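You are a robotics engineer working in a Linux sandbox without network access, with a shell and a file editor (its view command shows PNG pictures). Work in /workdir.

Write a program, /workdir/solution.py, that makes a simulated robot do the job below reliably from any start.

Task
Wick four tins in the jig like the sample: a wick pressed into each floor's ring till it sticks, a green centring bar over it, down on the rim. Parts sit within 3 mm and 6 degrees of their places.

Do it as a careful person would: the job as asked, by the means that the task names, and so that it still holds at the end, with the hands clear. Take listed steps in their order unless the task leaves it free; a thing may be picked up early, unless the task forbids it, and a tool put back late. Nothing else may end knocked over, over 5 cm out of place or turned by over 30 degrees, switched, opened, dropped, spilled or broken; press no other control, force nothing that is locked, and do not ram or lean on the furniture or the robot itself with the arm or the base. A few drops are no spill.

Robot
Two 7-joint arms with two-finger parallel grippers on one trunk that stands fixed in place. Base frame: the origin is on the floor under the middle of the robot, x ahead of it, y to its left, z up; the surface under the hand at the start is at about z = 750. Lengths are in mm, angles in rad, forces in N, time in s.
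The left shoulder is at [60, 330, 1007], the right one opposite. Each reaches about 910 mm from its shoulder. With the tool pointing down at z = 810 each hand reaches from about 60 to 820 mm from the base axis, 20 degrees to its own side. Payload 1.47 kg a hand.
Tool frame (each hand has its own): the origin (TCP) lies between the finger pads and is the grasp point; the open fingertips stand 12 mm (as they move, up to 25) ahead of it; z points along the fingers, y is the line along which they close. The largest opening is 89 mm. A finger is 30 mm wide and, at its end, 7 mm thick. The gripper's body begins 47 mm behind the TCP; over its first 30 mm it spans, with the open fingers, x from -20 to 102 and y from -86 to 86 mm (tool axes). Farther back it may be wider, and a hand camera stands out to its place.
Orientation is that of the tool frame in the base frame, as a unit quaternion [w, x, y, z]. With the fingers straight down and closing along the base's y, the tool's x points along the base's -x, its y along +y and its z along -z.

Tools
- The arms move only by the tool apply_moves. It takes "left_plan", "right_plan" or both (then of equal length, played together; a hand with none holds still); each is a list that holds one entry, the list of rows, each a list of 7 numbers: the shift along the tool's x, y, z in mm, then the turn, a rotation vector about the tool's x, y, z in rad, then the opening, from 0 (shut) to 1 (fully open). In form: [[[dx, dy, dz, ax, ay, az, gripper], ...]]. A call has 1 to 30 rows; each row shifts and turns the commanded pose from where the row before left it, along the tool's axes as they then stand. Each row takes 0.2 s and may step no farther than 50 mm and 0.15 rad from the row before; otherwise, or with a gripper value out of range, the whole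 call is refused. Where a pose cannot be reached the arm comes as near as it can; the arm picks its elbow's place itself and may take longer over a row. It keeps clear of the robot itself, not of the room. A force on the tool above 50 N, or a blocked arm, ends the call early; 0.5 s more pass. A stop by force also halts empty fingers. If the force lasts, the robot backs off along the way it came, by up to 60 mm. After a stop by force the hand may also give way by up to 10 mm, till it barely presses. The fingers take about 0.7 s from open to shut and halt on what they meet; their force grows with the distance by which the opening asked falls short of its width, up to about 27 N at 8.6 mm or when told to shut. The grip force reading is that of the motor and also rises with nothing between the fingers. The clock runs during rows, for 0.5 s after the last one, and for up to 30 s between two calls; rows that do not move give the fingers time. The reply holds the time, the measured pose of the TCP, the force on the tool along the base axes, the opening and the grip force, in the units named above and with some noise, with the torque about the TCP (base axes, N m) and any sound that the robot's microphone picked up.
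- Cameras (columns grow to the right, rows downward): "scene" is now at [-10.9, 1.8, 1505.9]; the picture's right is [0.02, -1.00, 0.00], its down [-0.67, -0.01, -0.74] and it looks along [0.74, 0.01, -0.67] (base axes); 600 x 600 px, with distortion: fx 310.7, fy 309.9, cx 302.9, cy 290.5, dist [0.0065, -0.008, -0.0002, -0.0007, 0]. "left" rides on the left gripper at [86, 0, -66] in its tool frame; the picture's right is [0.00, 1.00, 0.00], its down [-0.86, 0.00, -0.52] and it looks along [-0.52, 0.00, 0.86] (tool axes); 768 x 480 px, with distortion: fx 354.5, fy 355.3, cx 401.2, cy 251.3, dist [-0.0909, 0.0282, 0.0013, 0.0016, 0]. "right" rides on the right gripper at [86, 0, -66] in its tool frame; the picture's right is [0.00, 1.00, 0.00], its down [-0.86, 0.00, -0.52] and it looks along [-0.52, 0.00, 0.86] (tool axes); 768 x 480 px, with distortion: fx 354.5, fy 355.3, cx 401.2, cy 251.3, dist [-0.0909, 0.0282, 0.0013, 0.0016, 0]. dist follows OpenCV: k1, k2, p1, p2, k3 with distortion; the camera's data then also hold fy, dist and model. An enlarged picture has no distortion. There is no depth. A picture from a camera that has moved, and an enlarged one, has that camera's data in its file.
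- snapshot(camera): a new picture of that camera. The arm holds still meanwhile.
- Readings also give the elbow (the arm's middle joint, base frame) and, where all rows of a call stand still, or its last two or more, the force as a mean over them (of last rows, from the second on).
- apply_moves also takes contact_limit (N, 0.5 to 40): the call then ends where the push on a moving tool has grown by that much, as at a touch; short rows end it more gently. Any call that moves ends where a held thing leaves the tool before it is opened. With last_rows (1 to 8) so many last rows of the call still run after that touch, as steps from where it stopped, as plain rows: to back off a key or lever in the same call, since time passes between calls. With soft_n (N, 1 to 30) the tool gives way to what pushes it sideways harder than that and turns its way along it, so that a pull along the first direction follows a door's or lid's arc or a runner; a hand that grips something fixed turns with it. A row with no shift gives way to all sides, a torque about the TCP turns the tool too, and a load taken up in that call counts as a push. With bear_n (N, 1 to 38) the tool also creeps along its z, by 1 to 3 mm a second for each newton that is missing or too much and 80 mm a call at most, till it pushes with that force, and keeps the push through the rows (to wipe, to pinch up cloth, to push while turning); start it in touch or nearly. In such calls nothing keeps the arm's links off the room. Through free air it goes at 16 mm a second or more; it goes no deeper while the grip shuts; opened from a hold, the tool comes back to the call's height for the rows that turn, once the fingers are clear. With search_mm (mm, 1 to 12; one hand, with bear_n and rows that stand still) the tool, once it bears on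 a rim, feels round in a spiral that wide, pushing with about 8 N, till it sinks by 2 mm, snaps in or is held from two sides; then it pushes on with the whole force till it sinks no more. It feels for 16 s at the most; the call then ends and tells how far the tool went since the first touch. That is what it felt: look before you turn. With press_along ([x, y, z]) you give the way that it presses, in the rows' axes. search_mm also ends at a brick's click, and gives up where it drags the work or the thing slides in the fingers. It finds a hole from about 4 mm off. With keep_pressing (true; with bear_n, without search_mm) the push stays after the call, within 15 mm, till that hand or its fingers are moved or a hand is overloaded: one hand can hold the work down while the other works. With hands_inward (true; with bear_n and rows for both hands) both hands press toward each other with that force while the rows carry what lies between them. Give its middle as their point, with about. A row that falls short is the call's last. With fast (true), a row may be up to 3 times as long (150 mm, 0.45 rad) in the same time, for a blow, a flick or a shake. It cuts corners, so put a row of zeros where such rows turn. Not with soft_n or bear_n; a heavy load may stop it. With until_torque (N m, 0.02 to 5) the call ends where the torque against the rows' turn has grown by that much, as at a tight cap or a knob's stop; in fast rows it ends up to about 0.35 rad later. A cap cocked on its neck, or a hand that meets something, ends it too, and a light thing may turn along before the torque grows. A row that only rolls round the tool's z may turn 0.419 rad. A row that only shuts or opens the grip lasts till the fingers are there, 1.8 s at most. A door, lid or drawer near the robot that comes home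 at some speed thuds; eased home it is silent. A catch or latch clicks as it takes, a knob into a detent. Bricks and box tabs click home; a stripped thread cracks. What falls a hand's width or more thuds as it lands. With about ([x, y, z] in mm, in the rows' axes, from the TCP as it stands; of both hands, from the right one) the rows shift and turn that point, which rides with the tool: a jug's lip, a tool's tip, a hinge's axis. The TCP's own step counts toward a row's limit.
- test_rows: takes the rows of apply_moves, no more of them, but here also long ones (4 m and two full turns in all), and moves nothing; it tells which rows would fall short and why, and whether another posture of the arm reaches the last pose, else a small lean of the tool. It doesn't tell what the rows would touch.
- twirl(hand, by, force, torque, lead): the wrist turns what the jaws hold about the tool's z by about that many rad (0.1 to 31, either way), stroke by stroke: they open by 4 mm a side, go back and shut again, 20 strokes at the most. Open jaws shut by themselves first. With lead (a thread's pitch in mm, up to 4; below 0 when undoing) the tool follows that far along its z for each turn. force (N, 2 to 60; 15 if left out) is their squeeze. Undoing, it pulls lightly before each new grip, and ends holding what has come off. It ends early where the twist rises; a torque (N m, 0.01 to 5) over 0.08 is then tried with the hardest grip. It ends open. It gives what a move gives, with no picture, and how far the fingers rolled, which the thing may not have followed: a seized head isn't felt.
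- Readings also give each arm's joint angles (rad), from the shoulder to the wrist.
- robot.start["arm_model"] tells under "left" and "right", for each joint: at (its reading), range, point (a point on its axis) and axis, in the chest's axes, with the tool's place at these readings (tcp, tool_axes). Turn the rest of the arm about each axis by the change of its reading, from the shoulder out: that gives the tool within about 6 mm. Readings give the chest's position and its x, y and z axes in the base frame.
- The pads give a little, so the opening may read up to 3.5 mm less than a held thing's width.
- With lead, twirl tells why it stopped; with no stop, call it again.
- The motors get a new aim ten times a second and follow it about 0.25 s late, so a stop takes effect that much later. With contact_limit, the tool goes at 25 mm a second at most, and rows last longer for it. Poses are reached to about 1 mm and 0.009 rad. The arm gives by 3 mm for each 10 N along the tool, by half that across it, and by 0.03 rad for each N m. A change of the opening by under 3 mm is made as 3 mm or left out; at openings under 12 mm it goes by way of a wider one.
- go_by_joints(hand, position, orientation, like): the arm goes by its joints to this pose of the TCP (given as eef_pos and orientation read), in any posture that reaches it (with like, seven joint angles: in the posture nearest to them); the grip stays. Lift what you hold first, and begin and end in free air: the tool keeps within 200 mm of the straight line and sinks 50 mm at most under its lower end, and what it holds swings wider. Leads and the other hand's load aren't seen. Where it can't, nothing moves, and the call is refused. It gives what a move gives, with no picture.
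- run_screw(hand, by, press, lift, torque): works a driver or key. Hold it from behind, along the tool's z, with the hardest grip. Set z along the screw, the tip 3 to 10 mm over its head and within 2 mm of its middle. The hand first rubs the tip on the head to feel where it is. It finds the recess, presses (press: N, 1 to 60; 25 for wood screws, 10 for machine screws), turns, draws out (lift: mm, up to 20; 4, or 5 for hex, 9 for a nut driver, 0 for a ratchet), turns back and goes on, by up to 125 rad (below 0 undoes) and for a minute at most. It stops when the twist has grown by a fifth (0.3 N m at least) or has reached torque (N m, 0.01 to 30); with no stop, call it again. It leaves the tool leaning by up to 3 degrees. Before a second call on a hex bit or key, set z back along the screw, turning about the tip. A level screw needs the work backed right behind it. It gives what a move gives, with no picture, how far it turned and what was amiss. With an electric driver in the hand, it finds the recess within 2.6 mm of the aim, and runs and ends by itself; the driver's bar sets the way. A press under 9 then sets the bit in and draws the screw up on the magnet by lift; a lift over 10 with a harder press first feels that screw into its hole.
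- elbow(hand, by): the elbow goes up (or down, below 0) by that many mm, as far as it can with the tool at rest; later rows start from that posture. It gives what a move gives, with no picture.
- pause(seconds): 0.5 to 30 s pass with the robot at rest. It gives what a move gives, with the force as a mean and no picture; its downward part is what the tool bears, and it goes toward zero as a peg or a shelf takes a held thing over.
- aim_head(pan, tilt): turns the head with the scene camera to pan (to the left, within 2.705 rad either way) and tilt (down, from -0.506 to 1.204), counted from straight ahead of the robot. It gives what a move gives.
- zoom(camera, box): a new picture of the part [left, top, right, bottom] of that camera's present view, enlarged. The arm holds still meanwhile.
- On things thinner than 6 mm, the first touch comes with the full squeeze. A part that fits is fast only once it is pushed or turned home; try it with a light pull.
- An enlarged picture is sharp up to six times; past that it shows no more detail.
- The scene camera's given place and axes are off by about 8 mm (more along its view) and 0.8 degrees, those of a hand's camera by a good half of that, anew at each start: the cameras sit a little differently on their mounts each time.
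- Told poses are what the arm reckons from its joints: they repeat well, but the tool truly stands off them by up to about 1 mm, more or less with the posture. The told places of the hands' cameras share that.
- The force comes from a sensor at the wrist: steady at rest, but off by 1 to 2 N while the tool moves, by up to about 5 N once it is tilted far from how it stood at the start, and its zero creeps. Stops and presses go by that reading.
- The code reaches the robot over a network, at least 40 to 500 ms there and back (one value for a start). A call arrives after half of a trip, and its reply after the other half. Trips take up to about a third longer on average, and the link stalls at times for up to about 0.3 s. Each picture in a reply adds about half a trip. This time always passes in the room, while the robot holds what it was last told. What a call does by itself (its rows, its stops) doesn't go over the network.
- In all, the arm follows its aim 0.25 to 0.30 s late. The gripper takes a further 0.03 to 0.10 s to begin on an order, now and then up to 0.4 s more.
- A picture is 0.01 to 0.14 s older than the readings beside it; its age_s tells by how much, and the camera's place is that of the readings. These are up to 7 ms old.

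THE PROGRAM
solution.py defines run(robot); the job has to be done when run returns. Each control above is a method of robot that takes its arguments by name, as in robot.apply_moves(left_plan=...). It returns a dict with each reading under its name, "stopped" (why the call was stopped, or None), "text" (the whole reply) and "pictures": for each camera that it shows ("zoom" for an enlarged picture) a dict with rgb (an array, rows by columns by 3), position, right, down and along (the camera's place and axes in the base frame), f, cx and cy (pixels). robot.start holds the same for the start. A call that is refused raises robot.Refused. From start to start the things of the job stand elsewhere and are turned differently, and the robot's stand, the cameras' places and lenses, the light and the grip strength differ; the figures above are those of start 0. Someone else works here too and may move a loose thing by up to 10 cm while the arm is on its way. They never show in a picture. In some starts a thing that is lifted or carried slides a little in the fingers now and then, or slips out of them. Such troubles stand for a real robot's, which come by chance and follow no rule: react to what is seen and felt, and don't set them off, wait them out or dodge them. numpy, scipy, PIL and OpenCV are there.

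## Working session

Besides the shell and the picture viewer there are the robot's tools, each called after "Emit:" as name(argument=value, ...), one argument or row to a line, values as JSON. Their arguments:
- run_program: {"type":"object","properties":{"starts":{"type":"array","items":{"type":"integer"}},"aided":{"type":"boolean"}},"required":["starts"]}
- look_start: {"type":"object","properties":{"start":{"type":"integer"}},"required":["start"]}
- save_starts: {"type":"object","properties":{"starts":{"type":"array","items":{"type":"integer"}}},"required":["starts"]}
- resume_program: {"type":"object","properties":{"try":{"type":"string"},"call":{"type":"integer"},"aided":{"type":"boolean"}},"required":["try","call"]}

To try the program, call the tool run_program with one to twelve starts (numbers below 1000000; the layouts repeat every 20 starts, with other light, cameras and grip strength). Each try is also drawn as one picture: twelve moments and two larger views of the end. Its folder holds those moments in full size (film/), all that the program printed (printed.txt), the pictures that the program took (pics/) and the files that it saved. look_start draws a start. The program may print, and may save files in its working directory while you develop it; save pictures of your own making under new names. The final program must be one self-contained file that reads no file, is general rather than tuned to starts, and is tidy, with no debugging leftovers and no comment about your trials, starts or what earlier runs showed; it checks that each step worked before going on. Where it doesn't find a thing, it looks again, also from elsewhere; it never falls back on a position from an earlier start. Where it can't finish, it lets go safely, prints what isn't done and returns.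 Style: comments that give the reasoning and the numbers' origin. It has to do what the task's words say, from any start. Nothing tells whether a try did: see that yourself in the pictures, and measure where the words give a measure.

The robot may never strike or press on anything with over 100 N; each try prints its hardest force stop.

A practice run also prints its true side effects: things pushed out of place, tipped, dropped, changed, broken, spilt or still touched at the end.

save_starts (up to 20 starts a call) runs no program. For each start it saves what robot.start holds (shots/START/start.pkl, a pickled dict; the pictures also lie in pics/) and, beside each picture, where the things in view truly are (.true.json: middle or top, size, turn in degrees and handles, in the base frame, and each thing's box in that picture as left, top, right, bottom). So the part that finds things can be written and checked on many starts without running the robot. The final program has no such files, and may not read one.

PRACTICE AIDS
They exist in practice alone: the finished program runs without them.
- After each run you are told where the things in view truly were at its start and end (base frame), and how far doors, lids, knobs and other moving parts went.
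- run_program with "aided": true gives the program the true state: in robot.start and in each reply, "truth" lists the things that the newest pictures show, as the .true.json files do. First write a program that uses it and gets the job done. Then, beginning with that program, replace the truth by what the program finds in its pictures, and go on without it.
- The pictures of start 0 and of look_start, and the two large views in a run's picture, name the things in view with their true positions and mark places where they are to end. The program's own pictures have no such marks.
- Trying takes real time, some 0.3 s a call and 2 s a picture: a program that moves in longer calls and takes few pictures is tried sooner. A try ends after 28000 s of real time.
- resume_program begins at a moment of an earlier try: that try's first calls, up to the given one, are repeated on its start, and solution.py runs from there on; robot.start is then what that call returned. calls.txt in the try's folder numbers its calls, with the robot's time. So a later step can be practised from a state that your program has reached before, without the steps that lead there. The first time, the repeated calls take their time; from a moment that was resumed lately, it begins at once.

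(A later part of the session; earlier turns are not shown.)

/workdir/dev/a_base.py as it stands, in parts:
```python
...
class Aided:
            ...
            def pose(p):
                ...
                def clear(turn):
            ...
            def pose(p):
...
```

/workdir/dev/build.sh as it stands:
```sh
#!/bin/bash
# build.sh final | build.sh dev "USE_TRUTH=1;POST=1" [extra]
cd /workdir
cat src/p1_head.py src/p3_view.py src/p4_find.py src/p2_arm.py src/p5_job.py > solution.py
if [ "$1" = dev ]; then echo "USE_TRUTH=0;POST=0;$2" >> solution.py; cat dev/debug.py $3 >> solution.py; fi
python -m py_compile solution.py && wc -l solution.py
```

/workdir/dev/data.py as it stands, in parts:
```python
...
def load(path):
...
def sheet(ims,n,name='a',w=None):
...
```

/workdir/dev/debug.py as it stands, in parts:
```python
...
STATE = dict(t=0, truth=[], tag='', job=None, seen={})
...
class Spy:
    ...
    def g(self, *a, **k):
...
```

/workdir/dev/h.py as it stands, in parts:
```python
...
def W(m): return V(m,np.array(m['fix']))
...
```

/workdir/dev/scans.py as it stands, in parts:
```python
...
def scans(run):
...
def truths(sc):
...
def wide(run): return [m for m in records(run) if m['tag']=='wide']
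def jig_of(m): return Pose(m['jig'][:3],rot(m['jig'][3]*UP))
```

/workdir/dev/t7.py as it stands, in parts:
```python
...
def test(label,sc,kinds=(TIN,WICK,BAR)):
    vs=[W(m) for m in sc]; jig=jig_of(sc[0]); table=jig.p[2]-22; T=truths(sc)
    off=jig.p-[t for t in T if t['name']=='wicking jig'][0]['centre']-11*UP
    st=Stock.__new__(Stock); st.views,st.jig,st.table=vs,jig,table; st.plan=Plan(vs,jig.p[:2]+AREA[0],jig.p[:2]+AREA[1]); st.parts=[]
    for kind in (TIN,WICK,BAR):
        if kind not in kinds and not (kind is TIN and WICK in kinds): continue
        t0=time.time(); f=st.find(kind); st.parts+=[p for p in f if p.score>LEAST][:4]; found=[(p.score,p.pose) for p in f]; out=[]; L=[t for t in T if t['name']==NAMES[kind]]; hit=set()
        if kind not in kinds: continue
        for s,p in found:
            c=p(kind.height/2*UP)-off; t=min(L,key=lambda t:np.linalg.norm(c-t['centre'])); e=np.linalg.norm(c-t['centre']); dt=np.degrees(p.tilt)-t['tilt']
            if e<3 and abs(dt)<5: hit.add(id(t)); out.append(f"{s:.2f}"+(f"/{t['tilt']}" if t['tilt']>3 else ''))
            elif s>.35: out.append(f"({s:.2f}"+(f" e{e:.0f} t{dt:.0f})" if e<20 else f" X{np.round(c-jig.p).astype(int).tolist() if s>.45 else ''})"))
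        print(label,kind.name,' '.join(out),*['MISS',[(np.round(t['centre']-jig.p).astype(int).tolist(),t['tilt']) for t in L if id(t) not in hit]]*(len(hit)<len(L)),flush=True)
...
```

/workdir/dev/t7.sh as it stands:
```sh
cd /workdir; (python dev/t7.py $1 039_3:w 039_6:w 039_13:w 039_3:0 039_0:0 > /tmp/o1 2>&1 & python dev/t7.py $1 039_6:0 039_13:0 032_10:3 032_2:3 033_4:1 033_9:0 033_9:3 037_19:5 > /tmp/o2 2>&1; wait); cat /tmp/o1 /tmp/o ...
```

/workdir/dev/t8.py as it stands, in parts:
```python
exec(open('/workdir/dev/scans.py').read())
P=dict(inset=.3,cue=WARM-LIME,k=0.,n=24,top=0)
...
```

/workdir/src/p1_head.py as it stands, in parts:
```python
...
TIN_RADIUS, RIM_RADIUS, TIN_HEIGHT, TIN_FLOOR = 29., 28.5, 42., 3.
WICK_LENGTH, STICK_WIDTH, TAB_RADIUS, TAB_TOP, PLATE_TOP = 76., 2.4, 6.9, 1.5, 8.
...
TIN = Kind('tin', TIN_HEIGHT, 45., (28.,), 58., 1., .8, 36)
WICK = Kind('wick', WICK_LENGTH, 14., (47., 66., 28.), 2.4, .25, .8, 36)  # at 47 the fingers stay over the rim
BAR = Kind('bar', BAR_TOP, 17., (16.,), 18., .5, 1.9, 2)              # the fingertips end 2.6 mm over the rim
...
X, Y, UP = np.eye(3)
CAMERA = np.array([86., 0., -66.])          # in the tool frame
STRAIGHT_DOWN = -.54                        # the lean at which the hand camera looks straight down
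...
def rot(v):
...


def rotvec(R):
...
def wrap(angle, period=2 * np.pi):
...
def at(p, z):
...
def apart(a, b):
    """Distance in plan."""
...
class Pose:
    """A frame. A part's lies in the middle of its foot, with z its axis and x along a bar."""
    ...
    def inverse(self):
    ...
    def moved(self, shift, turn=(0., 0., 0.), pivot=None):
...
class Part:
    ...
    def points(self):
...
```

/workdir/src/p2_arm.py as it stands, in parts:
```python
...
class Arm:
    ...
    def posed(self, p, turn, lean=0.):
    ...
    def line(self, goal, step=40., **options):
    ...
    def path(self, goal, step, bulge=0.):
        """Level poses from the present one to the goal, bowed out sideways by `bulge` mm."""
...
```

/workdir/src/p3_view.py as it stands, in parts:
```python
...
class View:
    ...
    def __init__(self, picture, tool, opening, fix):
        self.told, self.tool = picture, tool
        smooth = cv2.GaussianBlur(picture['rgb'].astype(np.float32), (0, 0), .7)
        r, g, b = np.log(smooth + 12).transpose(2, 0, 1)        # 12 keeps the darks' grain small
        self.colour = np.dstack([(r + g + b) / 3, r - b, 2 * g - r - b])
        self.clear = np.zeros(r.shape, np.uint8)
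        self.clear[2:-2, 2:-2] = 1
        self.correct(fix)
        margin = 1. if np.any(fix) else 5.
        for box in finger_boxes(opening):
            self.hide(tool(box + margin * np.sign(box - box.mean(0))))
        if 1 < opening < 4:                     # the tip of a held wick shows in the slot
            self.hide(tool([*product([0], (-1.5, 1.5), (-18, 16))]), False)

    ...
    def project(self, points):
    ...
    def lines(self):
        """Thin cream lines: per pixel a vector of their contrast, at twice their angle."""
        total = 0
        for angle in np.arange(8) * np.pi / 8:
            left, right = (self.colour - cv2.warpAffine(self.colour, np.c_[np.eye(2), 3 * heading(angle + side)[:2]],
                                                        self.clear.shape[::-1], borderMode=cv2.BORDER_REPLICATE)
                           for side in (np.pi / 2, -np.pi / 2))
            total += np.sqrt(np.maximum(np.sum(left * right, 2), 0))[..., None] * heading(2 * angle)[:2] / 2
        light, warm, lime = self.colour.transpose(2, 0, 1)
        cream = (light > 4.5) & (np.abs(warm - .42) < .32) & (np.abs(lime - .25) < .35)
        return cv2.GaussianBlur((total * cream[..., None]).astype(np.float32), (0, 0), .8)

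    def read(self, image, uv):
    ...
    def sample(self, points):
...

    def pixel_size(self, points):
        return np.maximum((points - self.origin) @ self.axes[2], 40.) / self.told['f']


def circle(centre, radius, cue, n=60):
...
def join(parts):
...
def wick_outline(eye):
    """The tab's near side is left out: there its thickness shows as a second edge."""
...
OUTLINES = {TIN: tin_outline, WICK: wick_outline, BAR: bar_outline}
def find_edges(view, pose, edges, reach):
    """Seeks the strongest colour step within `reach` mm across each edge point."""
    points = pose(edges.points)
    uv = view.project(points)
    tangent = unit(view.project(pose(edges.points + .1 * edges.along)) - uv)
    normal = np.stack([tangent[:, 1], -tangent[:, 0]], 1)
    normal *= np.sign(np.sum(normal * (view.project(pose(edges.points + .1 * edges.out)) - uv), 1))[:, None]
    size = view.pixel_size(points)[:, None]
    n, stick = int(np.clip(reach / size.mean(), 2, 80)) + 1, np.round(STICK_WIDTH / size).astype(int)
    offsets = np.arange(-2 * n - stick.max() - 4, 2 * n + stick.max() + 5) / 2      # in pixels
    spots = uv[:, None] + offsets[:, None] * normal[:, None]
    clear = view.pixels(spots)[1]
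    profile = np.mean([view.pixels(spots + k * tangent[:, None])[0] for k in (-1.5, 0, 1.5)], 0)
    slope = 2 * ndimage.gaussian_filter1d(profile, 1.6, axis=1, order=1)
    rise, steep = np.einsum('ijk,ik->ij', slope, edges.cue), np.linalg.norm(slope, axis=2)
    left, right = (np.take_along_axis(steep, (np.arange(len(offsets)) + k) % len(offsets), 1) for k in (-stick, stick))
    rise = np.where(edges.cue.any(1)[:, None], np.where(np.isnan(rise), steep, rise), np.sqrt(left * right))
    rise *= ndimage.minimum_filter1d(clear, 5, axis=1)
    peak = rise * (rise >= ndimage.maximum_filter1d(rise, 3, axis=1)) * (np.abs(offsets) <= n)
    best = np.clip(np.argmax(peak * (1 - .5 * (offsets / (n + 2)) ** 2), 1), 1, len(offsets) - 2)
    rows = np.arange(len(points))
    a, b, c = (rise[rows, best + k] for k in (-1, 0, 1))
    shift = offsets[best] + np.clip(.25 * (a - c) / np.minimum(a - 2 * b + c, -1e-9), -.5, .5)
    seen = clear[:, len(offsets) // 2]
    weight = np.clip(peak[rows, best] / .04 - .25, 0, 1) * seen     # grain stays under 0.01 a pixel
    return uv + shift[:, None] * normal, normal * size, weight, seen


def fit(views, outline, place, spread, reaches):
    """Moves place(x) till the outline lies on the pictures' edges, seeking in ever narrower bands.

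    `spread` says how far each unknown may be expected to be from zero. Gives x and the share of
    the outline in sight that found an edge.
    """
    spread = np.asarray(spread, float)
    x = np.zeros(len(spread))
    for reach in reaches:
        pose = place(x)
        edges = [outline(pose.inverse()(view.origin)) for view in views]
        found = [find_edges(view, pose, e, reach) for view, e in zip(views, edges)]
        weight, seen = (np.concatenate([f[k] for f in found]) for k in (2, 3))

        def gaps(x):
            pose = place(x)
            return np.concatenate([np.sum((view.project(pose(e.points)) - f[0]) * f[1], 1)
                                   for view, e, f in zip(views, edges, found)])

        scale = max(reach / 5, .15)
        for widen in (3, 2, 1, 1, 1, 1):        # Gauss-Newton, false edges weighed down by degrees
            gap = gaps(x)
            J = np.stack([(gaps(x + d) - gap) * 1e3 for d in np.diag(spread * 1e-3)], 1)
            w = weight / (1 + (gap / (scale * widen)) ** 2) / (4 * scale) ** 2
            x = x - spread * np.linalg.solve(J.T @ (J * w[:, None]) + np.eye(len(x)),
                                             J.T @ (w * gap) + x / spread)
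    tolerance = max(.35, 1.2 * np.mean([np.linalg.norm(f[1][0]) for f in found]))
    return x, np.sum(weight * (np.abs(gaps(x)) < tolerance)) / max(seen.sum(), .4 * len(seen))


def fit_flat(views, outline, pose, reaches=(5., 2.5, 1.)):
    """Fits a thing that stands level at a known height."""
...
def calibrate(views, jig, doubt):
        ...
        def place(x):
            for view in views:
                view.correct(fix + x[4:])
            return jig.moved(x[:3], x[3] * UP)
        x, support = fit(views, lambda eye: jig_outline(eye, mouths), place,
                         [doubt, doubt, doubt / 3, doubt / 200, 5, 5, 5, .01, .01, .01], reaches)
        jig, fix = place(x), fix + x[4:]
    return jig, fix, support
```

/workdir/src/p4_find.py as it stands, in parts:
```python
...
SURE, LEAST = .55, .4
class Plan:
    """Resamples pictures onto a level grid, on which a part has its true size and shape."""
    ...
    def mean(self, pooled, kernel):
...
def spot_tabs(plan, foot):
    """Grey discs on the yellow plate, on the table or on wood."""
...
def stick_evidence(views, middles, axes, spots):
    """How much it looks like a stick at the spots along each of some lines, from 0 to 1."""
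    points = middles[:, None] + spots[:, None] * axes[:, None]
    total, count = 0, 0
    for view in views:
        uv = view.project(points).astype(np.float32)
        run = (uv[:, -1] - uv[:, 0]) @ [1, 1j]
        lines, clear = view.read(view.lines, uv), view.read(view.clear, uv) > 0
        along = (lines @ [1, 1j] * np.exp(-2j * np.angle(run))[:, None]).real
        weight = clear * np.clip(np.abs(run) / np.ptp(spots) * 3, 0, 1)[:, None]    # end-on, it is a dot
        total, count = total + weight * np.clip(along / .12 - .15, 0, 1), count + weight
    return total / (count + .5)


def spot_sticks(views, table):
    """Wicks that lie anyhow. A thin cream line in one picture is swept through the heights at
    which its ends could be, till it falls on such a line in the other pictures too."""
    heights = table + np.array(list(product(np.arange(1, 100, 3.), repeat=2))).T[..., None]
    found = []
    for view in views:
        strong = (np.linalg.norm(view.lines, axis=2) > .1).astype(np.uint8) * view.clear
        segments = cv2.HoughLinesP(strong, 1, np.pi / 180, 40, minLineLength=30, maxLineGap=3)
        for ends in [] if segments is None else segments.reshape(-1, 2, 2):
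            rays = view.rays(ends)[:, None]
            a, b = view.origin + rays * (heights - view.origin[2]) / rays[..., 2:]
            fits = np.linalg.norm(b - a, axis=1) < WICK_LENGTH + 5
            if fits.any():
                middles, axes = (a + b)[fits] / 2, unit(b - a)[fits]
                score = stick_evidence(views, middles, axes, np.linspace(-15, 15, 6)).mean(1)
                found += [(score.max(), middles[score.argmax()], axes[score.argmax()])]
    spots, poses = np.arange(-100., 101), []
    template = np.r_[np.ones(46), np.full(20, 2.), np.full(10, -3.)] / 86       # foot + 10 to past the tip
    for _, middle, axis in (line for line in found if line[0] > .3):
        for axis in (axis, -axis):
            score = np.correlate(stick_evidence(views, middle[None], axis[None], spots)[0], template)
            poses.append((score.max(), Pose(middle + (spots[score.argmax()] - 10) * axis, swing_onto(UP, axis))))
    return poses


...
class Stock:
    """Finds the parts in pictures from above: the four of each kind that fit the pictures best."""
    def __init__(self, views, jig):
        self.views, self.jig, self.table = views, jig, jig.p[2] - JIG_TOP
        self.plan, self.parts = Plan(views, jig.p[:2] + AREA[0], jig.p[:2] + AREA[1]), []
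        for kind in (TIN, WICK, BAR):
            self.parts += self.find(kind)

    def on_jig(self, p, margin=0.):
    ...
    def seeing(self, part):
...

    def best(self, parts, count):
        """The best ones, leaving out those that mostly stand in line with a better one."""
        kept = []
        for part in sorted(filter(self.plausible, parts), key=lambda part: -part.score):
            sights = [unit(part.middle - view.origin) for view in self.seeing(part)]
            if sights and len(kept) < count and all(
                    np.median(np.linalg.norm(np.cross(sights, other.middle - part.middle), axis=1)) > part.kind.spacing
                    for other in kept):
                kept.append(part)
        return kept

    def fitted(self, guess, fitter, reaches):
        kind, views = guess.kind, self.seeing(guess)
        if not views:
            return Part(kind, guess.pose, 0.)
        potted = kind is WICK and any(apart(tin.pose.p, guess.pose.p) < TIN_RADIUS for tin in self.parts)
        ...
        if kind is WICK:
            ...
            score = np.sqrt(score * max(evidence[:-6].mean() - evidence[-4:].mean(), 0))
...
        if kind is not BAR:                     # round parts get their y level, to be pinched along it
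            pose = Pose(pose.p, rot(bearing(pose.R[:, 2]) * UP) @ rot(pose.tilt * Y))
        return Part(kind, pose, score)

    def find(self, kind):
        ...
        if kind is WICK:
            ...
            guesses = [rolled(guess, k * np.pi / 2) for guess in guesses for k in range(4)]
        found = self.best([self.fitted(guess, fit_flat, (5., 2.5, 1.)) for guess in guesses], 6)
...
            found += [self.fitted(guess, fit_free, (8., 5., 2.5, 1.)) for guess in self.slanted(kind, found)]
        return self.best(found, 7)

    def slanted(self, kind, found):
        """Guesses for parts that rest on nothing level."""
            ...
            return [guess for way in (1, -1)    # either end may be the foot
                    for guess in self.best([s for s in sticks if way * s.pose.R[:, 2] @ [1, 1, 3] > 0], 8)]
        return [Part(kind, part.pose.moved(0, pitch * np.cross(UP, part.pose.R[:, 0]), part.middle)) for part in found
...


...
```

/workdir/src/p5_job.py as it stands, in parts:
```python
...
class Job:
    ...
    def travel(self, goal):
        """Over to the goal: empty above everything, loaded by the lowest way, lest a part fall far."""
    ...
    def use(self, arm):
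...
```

```bash
cd /workdir; python - <<'EOF'
s=open('src/p3_view.py').read()
s=s.replace('''    def pixel_size(self''','''    def behind_wall(self, points):
        """Whether the line of sight crosses the wall of one of the upright tins in `rims`."""
        hidden, sight = np.zeros(points.shape[:-1], bool), self.origin - points
        for rim in self.rims:
            low = (points - rim)[..., :2]
            way = sight[..., :2] * np.maximum(rim[2] - points[..., 2:], 0) / sight[..., 2:]
            share = np.clip(-np.sum(low * way, -1) / (np.sum(way * way, -1) + 1e-9), 0, 1)[..., None]
            ends, nearest = np.linalg.norm([low, low + way], axis=-1), np.linalg.norm(low + share * way, axis=-1)
            hidden |= (nearest < RIM_RADIUS) & (ends.max(0) > RIM_RADIUS)
        return hidden

    def pixel_size(self''')
s=s.replace("self.told, self.tool = picture, tool\n","self.told, self.tool, self.rims = picture, tool, []\n")
s=s.replace("seen = clear[:, len(offsets) // 2]","seen = clear[:, len(offsets) // 2] & ~view.behind_wall(points)")
open('src/p3_view.py','w').write(s)
s=open('src/p4_find.py').read()
s=s.replace('''        lines, clear = view.read(view.lines, uv), view.read(view.clear, uv) > 0
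''','''        lines, clear = view.read(view.lines, uv), view.read(view.clear, uv) > 0
        clear[clear] = ~view.behind_wall(points[clear])
''')
s=s.replace('''        for kind in (TIN, WICK, BAR):
            self.parts += self.find(kind)
''','''        for view in views:
            view.rims = []
        for kind in (TIN, WICK, BAR):
            self.parts += self.find(kind)
            for view in views:
                view.rims = [part.pose(TIN_HEIGHT * UP) for part in self.parts if part.kind is TIN]
''')
s=s.replace('''        score -= .08 * (pose.tilt > .01) + .05 * (fitter is fit_free)     # upright is likeliest
''','''        on_plate = abs(pose.p[2] - self.table - PLATE_TOP) < 1          # near ties go to what is usual
        score -= .08 * (pose.tilt > .01) + .05 * (fitter is fit_free) + .05 * on_plate * (-1 if kind is WICK else 1)
''')
s=s.replace('''        if sum(part.score > SURE and part.pose.tilt < .01 for part in found) < 4:
''','''        if sum(map(self.sure, found)) < 4:
''').replace('''    def best(self''','''    def sure(self, part):
        return part.score > SURE and part.pose.tilt < .01 and len(self.seeing(part)) > 1

    def best(self''')
open('src/p4_find.py','w').write(s)
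s=open('dev/t7.py').read()
s=s.replace("        if kind not in kinds: continue\n","        for v in vs: v.rims=[p.pose(42*UP) for p in st.parts if p.kind is TIN]\n        if kind not in kinds: continue\n")
open('dev/t7.py','w').write(s)
EOF
time sh dev/t7.sh w
```

```text
039_3:w wick 0.68 0.64/80 0.60/95 0.50/43
039_6:w wick 0.80 (0.71 e4 t-3) 0.64/46 0.49/87 MISS [([-52, -223, -12], 101)]
039_13:w wick 0.74/95 0.73 0.68/95 0.65/42
039_3:0 wick 0.73 (0.68 e5 t0) 0.67 (0.61 e6 t2) MISS [([88, -230, 26], 0), ([80, -267, 26], 0)]
039_0:0 wick 0.90 0.84 0.81 0.81
039_6:0 wick 0.84 0.84 0.82 0.82
039_13:0 wick 0.90 0.88 0.81 0.73
032_10:3 wick 0.78 0.78 0.73 MISS [([-35, -42, 23], 53)]
032_2:3 wick 0.72 0.64/40 0.63 0.62
033_4:1 wick 0.91 0.88 0.86 0.85
033_9:0 wick 0.82 0.80 0.80 0.79
033_9:3 wick 0.88 0.82 0.80 0.79
037_19:5 wick 0.84 0.73 0.70 0.58
real	1m7.494s
user	1m38.403s
sys	0m5.427s
```

```bash
cd /workdir; cat > /tmp/a.py <<'EOF'
exec(open('/workdir/dev/scans.py').read())
ims=[]
for sc,c in ((scans('032_start10')[3],(628,128,794)),(scans('039_start3')[0],(626,-91,796))):
    vs=[W(m) for m in sc]; jig=jig_of(sc[0]); c=np.array(c,float)
    st=Stock.__new__(Stock); st.views,st.jig,st.table=vs,jig,jig.p[2]-22; st.plan=Plan(vs,jig.p[:2]+AREA[0],jig.p[:2]+AREA[1]); st.parts=[]; st.parts=st.find(TIN)[:4]
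    for v in vs: v.rims=[p.pose(42*UP) for p in st.parts]
    gs=[st.fitted(g,fit_free,(8.,5.,2.5,1.)) for g in st.slanted(WICK,[]) if np.linalg.norm(g.middle-c)<25]
    f=max(gs,key=lambda g:g.score); print(f.score,f.middle-c,f.pose.tilt)
    print(stick_evidence(vs,f.pose.p[None],f.pose.R[None,:,2],np.arange(10,90.,4)))
    print([(l,[(round(s,2),(p.p-c)[:2].round()) for s,p in spot_tabs(st.plan,st.table+l) if apart(p.p,c)<12]) for l in (0,8)])
    for v in (st.seeing(f)*4)[:4]:
        u=v.project(c); im=cv2.resize(cv2.getRectSubPix(np.ascontiguousarray(v.told['rgb'][:,:,::-1]),(141,141),tuple(u)),(423,423),interpolation=cv2.INTER_CUBIC)
        e=wick_outline(f.pose.inverse()(v.origin)); uv,_,w,seen=find_edges(v,f.pose,e,1.)
        for q in v.project(f.pose(e.points))[seen][::2]: cv2.circle(im,tuple(((q-u+70.5)*3).astype(int)),1,(255,0,0),-1)
        ims.append(im)
sheet(ims,4,w=380)
EOF
python /tmp/a.py
```

```text
0.33515346261146967 [ 15.42   5.8  -13.22] 0.49302847370667696
[[0.21 0.05 0.17 0.57 0.57 0.57 0.36 0.15 0.37 0.09 0.36 0.36 0.27 0.27 0.29 0.6  0.8  0.3  0.   0.  ]]
[(0, []), (8, [])]
0.6088460291121212 [ 0.11  1.54 -8.3 ] 0.026297788909235408
[[0.86 0.86 0.86 0.86 0.86 0.86 0.8  0.8  0.8  0.8  0.69 0.8  0.66 0.71 0.46 0.32 0.48 0.   0.   0.  ]]
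[(0, [(np.float64(0.3), array([ 4., -2.]))]), (8, [(np.float64(0.59), array([-1., -0.]))])]
```

View /workdir/pics/a.png

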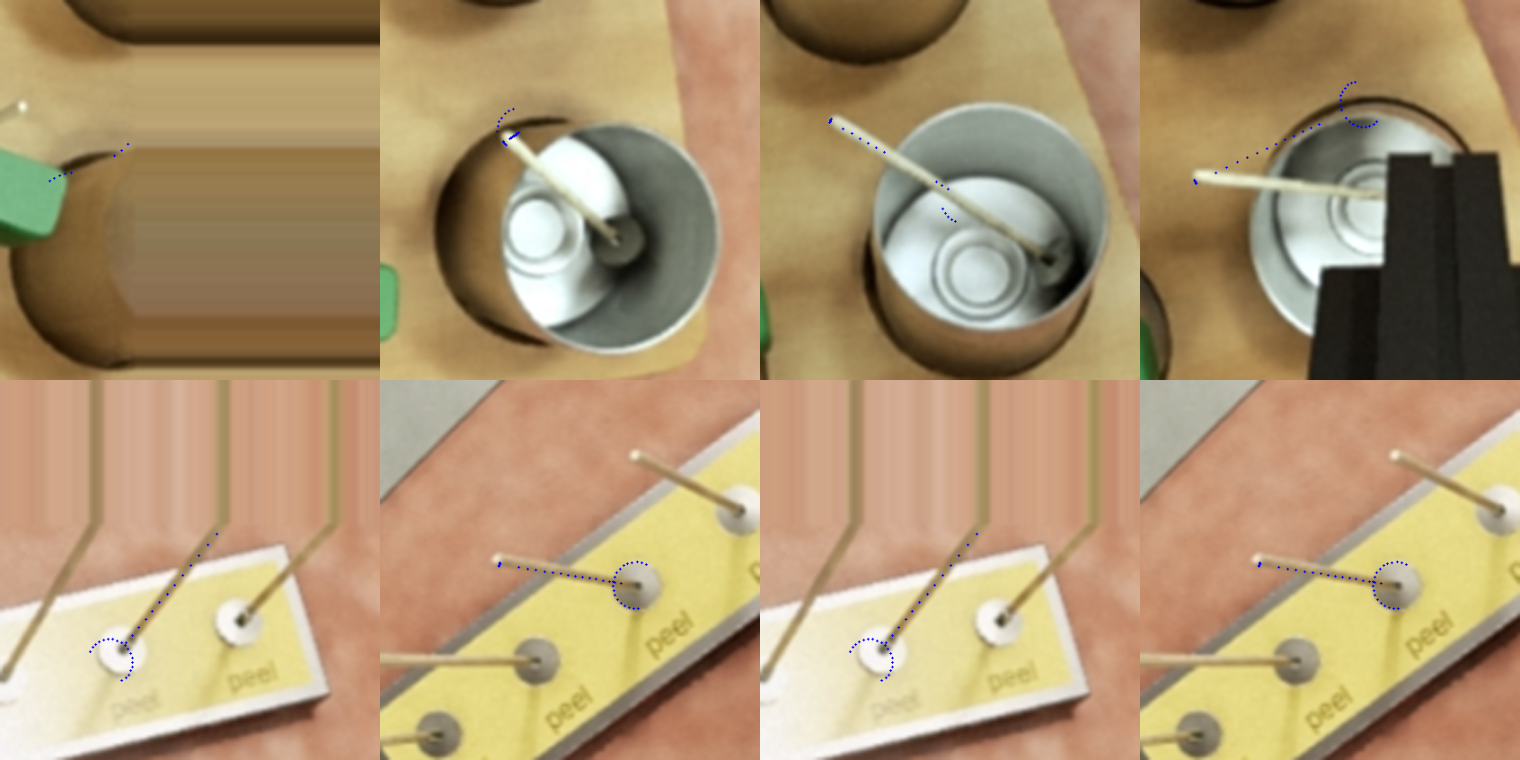

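```bash
cd /workdir; cat > /tmp/a.py <<'EOF'
exec(open('/workdir/dev/scans.py').read())
for r in ('039_start3','039_start6','039_start13'):
  for sc in (scans(r)[0],wide(r)[7:]):
    T=truths(sc); jig=jig_of(sc[0]); off=jig.p-[t for t in T if t['name']=='wicking jig'][0]['centre']-11*UP; row=[]
    for m in sc:
        v=W(m); es=[]
        for t in T:
            k={'candle tin':TIN,'centring bar':BAR}.get(t['name'])
            if k and t['tilt']==0:
                p=Pose(np.array(t['centre'])-k.height/2*UP+off,rot(UP*np.radians(t['yaw'])))
                if v.sample(p([[[30,0,20],[-30,0,20],[0,30,20],[0,-30,20]]]))[1].all():
                    q,s=fit_flat([v],OUTLINES[k],p)
                    if s>.6: es.append((q.p-p.p)[:2])
        row.append(m['side'][0]+('%.1f,%.1f'%tuple(np.mean(es,0))+'~%.1f'%np.abs(es-np.mean(es,0)).max() if es else '-'))
    print(r[-2:],' '.join(row))
print([json.load(open(m['file']+'.json')).get('age_s') for m in scans('039_start3')[0]])
sc=scans('032_start10')[3]; c=np.array([628,128,794.]); vs=[W(m) for m in sc]
f=max([Part(WICK,p,s) for s,p in spot_sticks(vs,748.5) if np.linalg.norm(p(38*UP)-c)<7 and p.tilt<1.2],key=lambda p:p.score)
for v in vs[2:6]:
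    pts=f.pose(np.arange(10,76,8.)[None,:,None]*UP); print(v.sample(pts)[1].sum(),stick_evidence([v],f.pose.p[None],f.pose.R[None,:,2],np.arange(10,76.,8))*1.5, v.sample(pts)[0][0,::2,1:].T.round(1).tolist())
EOF
python /tmp/a.py
```

```text
t3 l1.3,-0.3~0.5 l-0.4,0.3~0.9 l0.1,-0.0~2.3 l0.3,-0.3~1.7 l0.8,-0.3~2.1 l0.5,0.5~0.5 l-
t3 l-0.7,2.4~0.4 l-1.1,0.9~1.1 l0.3,-0.2~0.7 l-0.0,0.0~1.0 l0.6,0.0~0.4 l1.1,-1.0~0.3 l- l- r3.2,0.5~1.0 r2.5,-1.5~1.3 r- r1.7,-2.3~0.0
t6 l0.7,-0.4~0.0 l-0.2,-0.3~1.8 l-0.6,0.1~1.9 l-0.5,0.2~2.0 l-0.1,-0.3~1.2 l0.4,-0.1~0.2 l-
t6 l-1.4,0.8~0.0 l-0.2,0.8~0.6 l-0.7,0.5~0.0 l-0.2,0.5~1.2 l0.2,-0.7~1.7 l0.2,-0.4~0.4 l0.2,0.2~0.0 l- r-0.4,0.9~0.3 r-1.1,0.6~0.4 r- r-
13 l-1.1,1.2~0.6 l-0.5,1.4~0.7 l0.1,0.7~0.4 l0.5,0.3~0.5 l0.1,1.1~1.0 l-0.6,-0.1~0.8 l-
13 l- l1.1,-0.7~0.8 l-0.3,0.3~0.3 l0.5,-0.2~0.6 l0.7,0.1~0.2 l-0.8,-0.6~0.2 l-0.5,1.9~0.0 l- r0.7,1.5~0.9 r0.6,0.6~0.1 r0.8,1.2~0.3 r-
[0.096, 0.122, 0.115, 0.108, 0.097, 0.124, 0.094]
9 [[0. 0. 0. 0. 0. 0. 1. 1. 1.]] [[-0.0, 0.10000000149011612, 0.10000000149011612, 0.10000000149011612, 0.30000001192092896], [0.10000000149011612, 0.10000000149011612, 0.10000000149011612, 0.20000000298023224, 0.20000000298023224]]
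9 [[0.  0.  0.  0.  0.  0.  0.6 1.  0. ]] [[0.0, -0.0, 0.10000000149011612, 0.20000000298023224, 0.699999988079071], [0.10000000149011612, 0.10000000149011612, 0.20000000298023224, 0.20000000298023224, 0.20000000298023224]]
7 [[0.   0.   0.63 0.57 0.99 1.   1.   1.   0.  ]] [[0.20000000298023224, 0.20000000298023224, 0.10000000149011612, 0.10000000149011612, 0.6000000238418579], [0.10000000149011612, 0.20000000298023224, 0.20000000298023224, 0.20000000298023224, 0.20000000298023224]]
9 [[0.07 0.   0.   0.63 0.   0.   0.17 0.03 0.  ]] [[0.10000000149011612, 0.0, 0.10000000149011612, 0.20000000298023224, 0.800000011920929], [0.20000000298023224, 0.10000000149011612, 0.20000000298023224, 0.20000000298023224, 0.30000001192092896]]
```

```bash
cd /workdir; python - <<'EOF'
s=open('src/p3_view.py').read()
s=s.replace("(np.abs(warm - .42) < .32)","(np.abs(warm - .4) < .36)")
s=s.replace("    tolerance = max(.35, 1.2 * np.mean([np.linalg.norm(f[1][0]) for f in found]))\n","""    pixel = np.mean([np.linalg.norm(f[1][0]) for f in found])
    tolerance = max(.35, 1.2 * pixel) + .6 * (len(views) > 1)   # the arm's postures disagree a little
""")
open('src/p3_view.py','w').write(s)
s=open('src/p4_find.py').read()
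s=s.replace("np.linspace(-15, 15, 6)","np.linspace(-24, 24, 7)").replace("if line[0] > .3","if line[0] > .25")
s=s.replace("def best(self, parts, count):","def best(self, parts, count, spacing):").replace("> part.kind.spacing","> spacing")
s=s.replace("for guess in guesses], 6)","for guess in guesses], 6, kind.spacing)").replace("self.best(found, 7)","self.best(found, 7, kind.spacing)").replace("> 0], 8)]","> 0], 14, 5)]")
s=s.replace("fit_flat, (5., 2.5, 1.))","fit_flat, (5., 3., 2.))").replace("(8., 5., 2.5, 1.)","(8., 5., 3., 2.)")
open('src/p4_find.py','w').write(s)
EOF
time sh dev/t7.sh twb
```

```text
039_3:w bar 0.84 0.83 0.80/90 0.74/180 (0.47 X[-132, -18, -12]) (0.41 X)
039_6:w bar 0.94 (0.82 e4 t-0) 0.80 0.77/180 (0.45 X) (0.40 X) MISS [([-128, 1, -11], 90)]
039_13:w bar 0.91 0.84/90 0.84/90 0.83/6 (0.51 X[-60, 313, -7]) (0.38 X)
039_3:0 bar 0.99 0.95 0.94 0.88 (0.41 X) (0.41 X)
039_0:0 bar 1.00 1.00 1.00 0.99 (0.47 e19 t90) (0.39 X)
039_6:0 bar 1.00 0.98 0.96 0.93 (0.40 X) (0.39 X)
039_13:0 bar 0.98 0.97 0.94 0.94 (0.40 X) (0.40 X)
032_10:3 bar 1.00 1.00 0.80 0.79 (0.39 e20 t90) (0.36 X)
032_2:3 bar 0.93 0.85 0.82 0.78 (0.40 X)
033_4:1 bar 1.00 1.00 0.99 (0.66 e3 t90) (0.45 X[-65, -249, -11]) (0.43 X) MISS [([-147, -9, -12], 0)]
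033_9:0 bar 1.00 0.99 0.99 0.89 (0.41 X) (0.40 X)
033_9:3 bar 0.83 0.81 0.76 0.76 (0.39 X)
037_19:5 bar 1.00 0.99 0.98 0.84/90 (0.42 X) (0.39 X)
039_3:w tin 0.92 0.85 0.80 0.68
039_6:w tin 0.93 0.92 0.79/21 0.65
039_13:w tin 0.98 0.94 0.91 0.74
039_3:0 tin 0.98 0.94 0.94 0.89
039_0:0 tin 1.00 1.00 1.00 0.99
039_6:0 tin 1.00 1.00 0.97 0.91
039_13:0 tin 0.98 0.98 0.97 0.93
032_10:3 tin 0.99 0.92 0.77 0.74
032_2:3 tin 0.85 0.72 0.69 0.64
033_4:1 tin 1.00 0.98 0.96 (0.61 e6 t-10) MISS [([-47, 46, 18], 10)]
033_9:0 tin 1.00 0.99 0.96 0.94
033_9:3 tin 0.77 0.76 0.74 0.73
037_19:5 tin 0.97 0.96 0.95 0.89
039_3:w wick 0.76 0.72/95 0.71/80 0.58/43
039_6:w wick 0.87 (0.77 e4 t-3) 0.74/46 0.61/87 MISS [([-52, -223, -12], 101)]
039_13:w wick 0.83/95 0.81 0.72/95 0.71/42 (0.44 X)
039_3:0 wick 0.81 0.77 (0.72 e5 t0) 0.63 (0.41 X) MISS [([88, -230, 26], 0)]
039_0:0 wick 0.95 0.92 0.90 0.86
039_6:0 wick 0.95 0.93 0.91 0.87
039_13:0 wick 0.94 0.93 0.90 0.82
032_10:3 wick 0.92 0.89 0.76 0.71/53 (0.40 e17 t-26)
032_2:3 wick 0.81 0.77/40 0.76 0.71 (0.42 X)
033_4:1 wick 0.93 0.92 0.88 0.87
033_9:0 wick 0.87 0.83 0.82 0.80
033_9:3 wick 0.85 0.79 0.79 0.75
037_19:5 wick 0.93 0.85 0.81 0.65
real	1m57.732s
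user	3m2.947s
sys	0m10.707s
```

```bash
cd /workdir; for r in 033_start10 034_start9; do grep -B5 -A1 "out of reach" runs/$r/log.txt | grep -v PIC | cut -c1-260; done; grep -h "J=" runs/037_start59/log.txt | awk 'NR%14==0' | sed 's/F=.*J=/J=/' | cut -c5-100 | head -24
```

```text
!! measure bar where it was: the bar is not where it was x=[-6.28  2.93  0.01] sup=0.24
!! shift bar: the bar is not where it was x=[-6.28  2.93  0.01] sup=0.24
!! set_bar: the bar is not where it was x=[-6.28  2.93  0.01] sup=0.24
    #593 r t=1118.6 n=1 at=[686.0, -260.9, 878.9] F=[0.4, 0.4, -0.5] op=44.3 J=[ 2.7 -0.8 -2.3  1.4 -0.6  1.2  0.1]  
free_hand (0.0s): 
    #594 r t=1122.3 n=30 at=[696.0, -59.5, 871.7] F=[0.2, -0.1, -0.6] op=44.3 J=[ 3.1 -1.4 -1.6  0.9 -1.4  1.7  1.2]   right hand out of reach, approached as far as the arm can: row 14 (row 14: joint 1 at its end (1 is at the shoulder); short by 14.0 mm and 0.
Traceback (most recent call last):
measure tin between the fingers (0.0s): [tin [609.1  94.6 760.3] tilt 0.0 err [ 0.1  0.6 -1.7] truetilt 0] x=[ 0.44 -0.35  0.05] sup=0.99
    #203 l t=285.5 n=1 at=[608.4, 94.9, 806.3] F=[0.4, -0.4, 0.4] op=57.9 J=[-2.1 -0.8  2.3  1.6  0.7  1.  -2.9]  
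    #204 l t=287.4 n=6 at=[608.7, 95.1, 895.8] F=[0.2, -0.4, 0.2] op=57.9 J=[-2.1 -0.7  2.2  1.6  0.6  1.2 -2.8]  
    #205 l t=288.9 n=3 at=[608.4, 94.9, 896.2] F=[0.5, -0.2, 0.3] op=57.9 J=[-2.4 -0.9  2.4  1.1  0.7  1.7 -2.8]  
    #206 l t=290.1 n=3 at=[607.8, 95.1, 895.7] F=[0.5, -0.4, 0.2] op=57.9 J=[-2.8 -1.2  2.6  0.4  0.8  2.1 -2.6]   left hand out of reach, approached as far as the arm can: row 3 (row 3: the arm is stretched; short by 0.0 mm and 0.105 rad)
Traceback (most recent call last):
#26 l t=45.3 n=5 at=[351.3, 160.2, 938.6] J=[-0.  -1.   0.7  2.9  0.9  0.7 -0.6]  
#50 l t=75.7 n=2 at=[522.5, -26.9, 878.6] J=[-1.8 -0.6  2.3  1.7  0.5  1.1 -1.4]  
#71 l t=102.5 n=3 at=[524.8, -27.0, 821.9] J=[-1.8 -0.7  2.3  1.7  0.6  1.  -1.4] {'contact_limi
#94 l t=129.9 n=6 at=[598.5, 67.5, 912.6] J=[-2.  -0.7  2.3  1.5  0.5  1.2 -1.6]  
#116 l t=159.8 n=8 at=[526.2, -27.5, 822.7] J=[-1.8 -0.7  2.3  1.7  0.6  1.  -1.3] {'contact_lim
#136 l t=184.7 n=1 at=[527.1, -26.7, 879.4] J=[-1.8 -0.7  2.3  1.6  0.5  1.1 -1.4]  
#158 l t=211.0 n=1 at=[528.3, -27.9, 822.5] J=[-1.8 -0.8  2.3  1.7  0.6  1.  -1.5]  
#181 l t=238.9 n=7 at=[529.3, -27.5, 912.9] J=[-1.8 -0.7  2.2  1.6  0.6  1.2 -1.4]  
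#207 l t=272.4 n=5 at=[529.1, -27.9, 912.1] J=[-1.6 -0.8  1.9  1.6  0.8  1.3 -1.7]  
#230 l t=302.4 n=4 at=[530.8, -27.7, 844.2] J=[-1.7 -0.9  2.   1.6  0.9  1.2 -1.5] {'contact_lim
#250 l t=328.4 n=2 at=[531.5, -28.0, 879.1] J=[-1.7 -0.9  2.   1.6  0.8  1.3 -1.5]  
#271 l t=354.9 n=3 at=[532.1, -28.8, 821.7] J=[-1.7 -0.9  2.   1.6  0.9  1.2 -1.6] {'contact_lim
#295 l t=387.4 n=6 at=[341.0, -48.1, 937.5] J=[-0.5 -1.1  1.3  2.5  1.5  1.  -1. ]  
#317 l t=419.8 n=1 at=[489.2, 406.9, 879.8] J=[-1.8 -0.1  1.6  2.3  0.2  0.8 -2.5]  
#339 l t=448.8 n=1 at=[490.6, 406.0, 795.5] J=[-2.3 -0.4  2.1  2.3  0.6  0.7 -2.7]  
#362 l t=476.2 n=6 at=[490.5, 405.2, 850.1] J=[-2.  -0.2  1.9  2.3  0.3  0.8 -2.6]  
#383 l t=504.5 n=1 at=[491.2, 404.2, 794.7] J=[-2.3 -0.4  2.1  2.3  0.5  0.7 -2.8]  
#404 l t=529.5 n=1 at=[491.8, 403.4, 864.4] J=[-2.  -0.2  1.8  2.3  0.2  0.8 -2.6]  
#426 l t=558.2 n=3 at=[491.9, 404.0, 850.2] J=[-2.  -0.2  1.9  2.3  0.3  0.8 -2.6]  
#449 l t=586.9 n=2 at=[491.8, 402.6, 816.4] J=[-2.2 -0.3  2.   2.3  0.5  0.7 -2.7] {'contact_lim
#469 l t=613.4 n=3 at=[491.7, 402.6, 878.8] J=[-1.8 -0.1  1.7  2.3  0.2  0.8 -2.5]  
#490 l t=640.5 n=4 at=[492.6, 402.4, 795.2] J=[-2.3 -0.4  2.1  2.3  0.6  0.7 -2.8] {'contact_lim
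#513 l t=668.2 n=6 at=[473.5, 520.6, 850.3] J=[-2.4 -0.3  1.9  2.2  0.4  0.8 -3. ]  
#535 l t=697.0 n=8 at=[493.5, 402.9, 794.9] J=[-2.3 -0.4  2.1  2.3  0.6  0.7 -2.8] {'contact_lim
```

```bash
cd /workdir; cat > dev/x5.py <<'EOF'

def run(robot):
    spy = Spy(robot); job = Job(spy); STATE['job'] = job
    def test(arm, poses):
        steps = [a.inverse() * b for a, b in zip([arm.aim] + poses, poses)]
        r = robot.test_rows(**{arm.side + '_plan': [[[*s.p.tolist(), *rotvec(s.R).tolist(), 0.] for s in steps]]})
        return r
    try:
        job.arm = job.right; job.use(job.left); arm = job.left
        r = test(arm, [arm.aim.moved(50 * UP)]); print({k: v for k, v in r.items() if k != 'pictures'})
        print(test(arm, [arm.aim.moved(-50 * UP), arm.aim.moved(600 * X)])['text'])
        for p in ((300, 230), (290, 100), (300, 400), (280, -20)):
            out = ''
            for turn in (.8, 1.2, 1.6, 2., 2.4, 3.14):
                eye = at(p, 1040); R = arm.posed(eye, turn, STRAIGHT_DOWN).R; goal = Pose(eye - R @ CAMERA, R)
                ps = arm.path(goal, 60); t = test(arm, ps[1:])['text']; out += ' X' if 'short' in t else ' ok'
            print(p, out)
        job.use(job.right); arm = job.right
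        job.travel(arm.posed(np.array([686., -260, 880]), 3.0)); arm.line(arm.aim.moved(100 * UP - 60 * X))
        J = np.array(spy.pause(seconds=.5)['right_joint angles']); print(J)
        like = J.copy(); like[[0, 2]] = wrap(J[[0, 2]] + np.pi); like[1] *= -1
        goal = arm.posed(np.array([400., -450, 1000]), .7); like[6] = .7 - np.pi
        x, y, z, w = Rotation.from_matrix(goal.R).as_quat()
        r = robot.go_by_joints(hand='right', position=goal.p.tolist(), orientation=[w, x, y, z], like=like.tolist())
        print(r['text'][:200], r['right_joint angles'], r['right_eef_pos'], r['right_elbow'], r['stopped'])
    except Exception:
        print(_tb.format_exc()[-700:])
EOF
dev/build.sh dev "USE_TRUTH=1" dev/x5.py
```

```text
1445 solution.py
```

Emit:
run_program(
  starts=[4],
)

```text
start 4: the program ran to its end; ended at 6 s after 4 calls; force stops 0; side effects: none; picture: runs/040_start4/film.png
truly, at the start (base frame, mm): wicking jig middle [465.0, 240.0, 761.0], turned -90.0 degrees; candle tin middle [443.0, 452.0, 771.0], turned -40.0 degrees; tabbed wick middle [499.0, 36.0, 796.0], turned -95.0 degrees; centring bar middle [391.0, -28.0, 758.0], turned -113.0 degrees; candle tin middle [413.0, 560.0, 771.0], turned -32.0 degrees; tabbed wick middle [496.0, -2.0, 796.0], turned -95.0 degrees; centring bar middle [374.0, 430.0, 758.0], turned 94.0 degrees; candle tin middle [382.0, 85.0, 771.0], turned 125.0 degrees; tabbed wick middle [493.0, -40.0, 796.0], turned -95.0 degrees; centring bar middle [318.0, 232.0, 758.0], turned -55.0 degrees; candle tin middle [311.0, 433.0, 771.0], turned -98.0 degrees; tabbed wick middle [490.0, -77.0, 796.0], turned -95.0 degrees; centring bar middle [292.0, -55.0, 758.0], turned -70.0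 degrees; wick plate middle [492.0, -20.0, 754.0], turned -95.0 degrees; metal sheet middle [679.0, -38.0, 751.0], turned -93.0 degrees; candle jar middle [739.0, 49.0, 798.0], turned -20.0 degrees
truly, at the end (base frame, mm): wicking jig middle [465.0, 240.0, 761.0], turned -90.0 degrees; candle tin middle [443.0, 452.0, 771.0], turned -40.0 degrees; tabbed wick middle [499.0, 36.0, 796.0], turned -95.0 degrees; centring bar middle [391.0, -28.0, 758.0], turned -113.0 degrees; candle tin middle [413.0, 560.0, 771.0], turned -32.0 degrees; tabbed wick middle [496.0, -2.0, 796.0], turned -95.0 degrees; centring bar middle [374.0, 430.0, 758.0], turned 94.0 degrees; candle tin middle [382.0, 85.0, 771.0], turned 125.0 degrees; tabbed wick middle [493.0, -40.0, 796.0], turned -95.0 degrees; centring bar middle [318.0, 232.0, 758.0], turned -55.0 degrees; candle tin middle [311.0, 433.0, 771.0], turned -98.0 degrees; tabbed wick middle [490.0, -77.0, 796.0], turned -95.0 degrees; centring bar middle [292.0, -55.0, 758.0], turned -70.0 degrees; sample board middle [626.0, 349.0, 793.0], turned -84.0 degrees
{'stopped': None, 'text': 'every row is in reach', 'every row is in reach': ''}
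left hand would fall short: row 2 (row 2: the arm is stretched; short by 279.0 mm and 0.0 rad; no clear posture reaches the last pose from here)
Traceback (most recent call last):
  File "solution.py", line 1434, in run
    ps = arm.path(goal, 60); t = test(arm, ps[1:])['text']; out += ' X' if 'short' in t else ' ok'
                                 ~~~~^^^^^^^^^^^^^
  File "solution.py", line 1424, in test
    r = robot.test_rows(**{arm.side + '_plan': [[[*s.p.tolist(), *rotvec(s.R).tolist(), 0.] for s in steps]]})
Refused: the rows must be a list of 1 to 30 entries
```

```bash
cd /workdir; sed -i "s/test(arm, ps\[1:\])/test(arm, ps[1::2])/; /^        r = test(arm, \[arm.aim.moved(50/d; /^        print(test(arm/d" dev/x5.py; dev/build.sh dev "USE_TRUTH=1" dev/x5.py
```

```text
1443 solution.py
```

Emit:
run_program(
  starts=[4],
  aided=true,
)

```text
start 4: the program ran to its end; ended at 36 s after 32 calls; force stops 0; side effects: none; picture: runs/041_start4/film.png
truly, at the start (base frame, mm): wicking jig middle [465.0, 240.0, 761.0], turned -90.0 degrees; candle tin middle [443.0, 452.0, 771.0], turned -40.0 degrees; tabbed wick middle [499.0, 36.0, 796.0], turned -95.0 degrees; centring bar middle [391.0, -28.0, 758.0], turned -113.0 degrees; candle tin middle [413.0, 560.0, 771.0], turned -32.0 degrees; tabbed wick middle [496.0, -2.0, 796.0], turned -95.0 degrees; centring bar middle [374.0, 430.0, 758.0], turned 94.0 degrees; candle tin middle [382.0, 85.0, 771.0], turned 125.0 degrees; tabbed wick middle [493.0, -40.0, 796.0], turned -95.0 degrees; centring bar middle [318.0, 232.0, 758.0], turned -55.0 degrees; candle tin middle [311.0, 433.0, 771.0], turned -98.0 degrees; tabbed wick middle [490.0, -77.0, 796.0], turned -95.0 degrees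; centring bar middle [292.0, -55.0, 758.0], turned -70.0 degrees; wick plate middle [492.0, -20.0, 754.0], turned -95.0 degrees; metal sheet middle [679.0, -38.0, 751.0], turned -93.0 degrees; candle jar middle [739.0, 49.0, 798.0], turned -20.0 degrees
truly, at the end (base frame, mm): wicking jig middle [465.0, 240.0, 761.0], turned -90.0 degrees; candle tin middle [443.0, 452.0, 771.0], turned -40.0 degrees; tabbed wick middle [499.0, 36.0, 796.0], turned -95.0 degrees; centring bar middle [391.0, -28.0, 758.0], turned -113.0 degrees; candle tin middle [413.0, 560.0, 771.0], turned -32.0 degrees; tabbed wick middle [496.0, -2.0, 796.0], turned -95.0 degrees; centring bar middle [374.0, 430.0, 758.0], turned 94.0 degrees; candle tin middle [382.0, 85.0, 771.0], turned 125.0 degrees; tabbed wick middle [493.0, -40.0, 796.0], turned -95.0 degrees; centring bar middle [318.0, 232.0, 758.0], turned -55.0 degrees; candle tin middle [311.0, 433.0, 771.0], turned -98.0 degrees; tabbed wick middle [490.0, -77.0, 796.0], turned -95.0 degrees; centring bar middle [292.0, -55.0, 758.0], turned -70.0 degrees
(300, 230)  ok ok ok ok ok ok
(290, 100)  ok ok ok ok ok ok
(300, 400)  ok ok ok ok ok ok
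(280, -20)  ok ok ok ok ok ok
[ 0.3  0.3 -0.2  1.6  0.1  1.2 -0.2]
t: 35.9
left_eef_pos: [229.8, 559.8, 1079.7]
left_orientation: [-0.001, 0.731, -0.683, 0.001]
left_force: [0.3, -0.1, 0.1]
left_torque: [0.01, 0.05, 0.01]
left_opening: 88.8
left_gripper_force: 0.0
le [-2.37, 0.684, 2.255, 2.297, -0.52, 1.356, -1.963] [399.6, -450.0, 1000.3] [-25.8, -471.1, 1255.1] None
```

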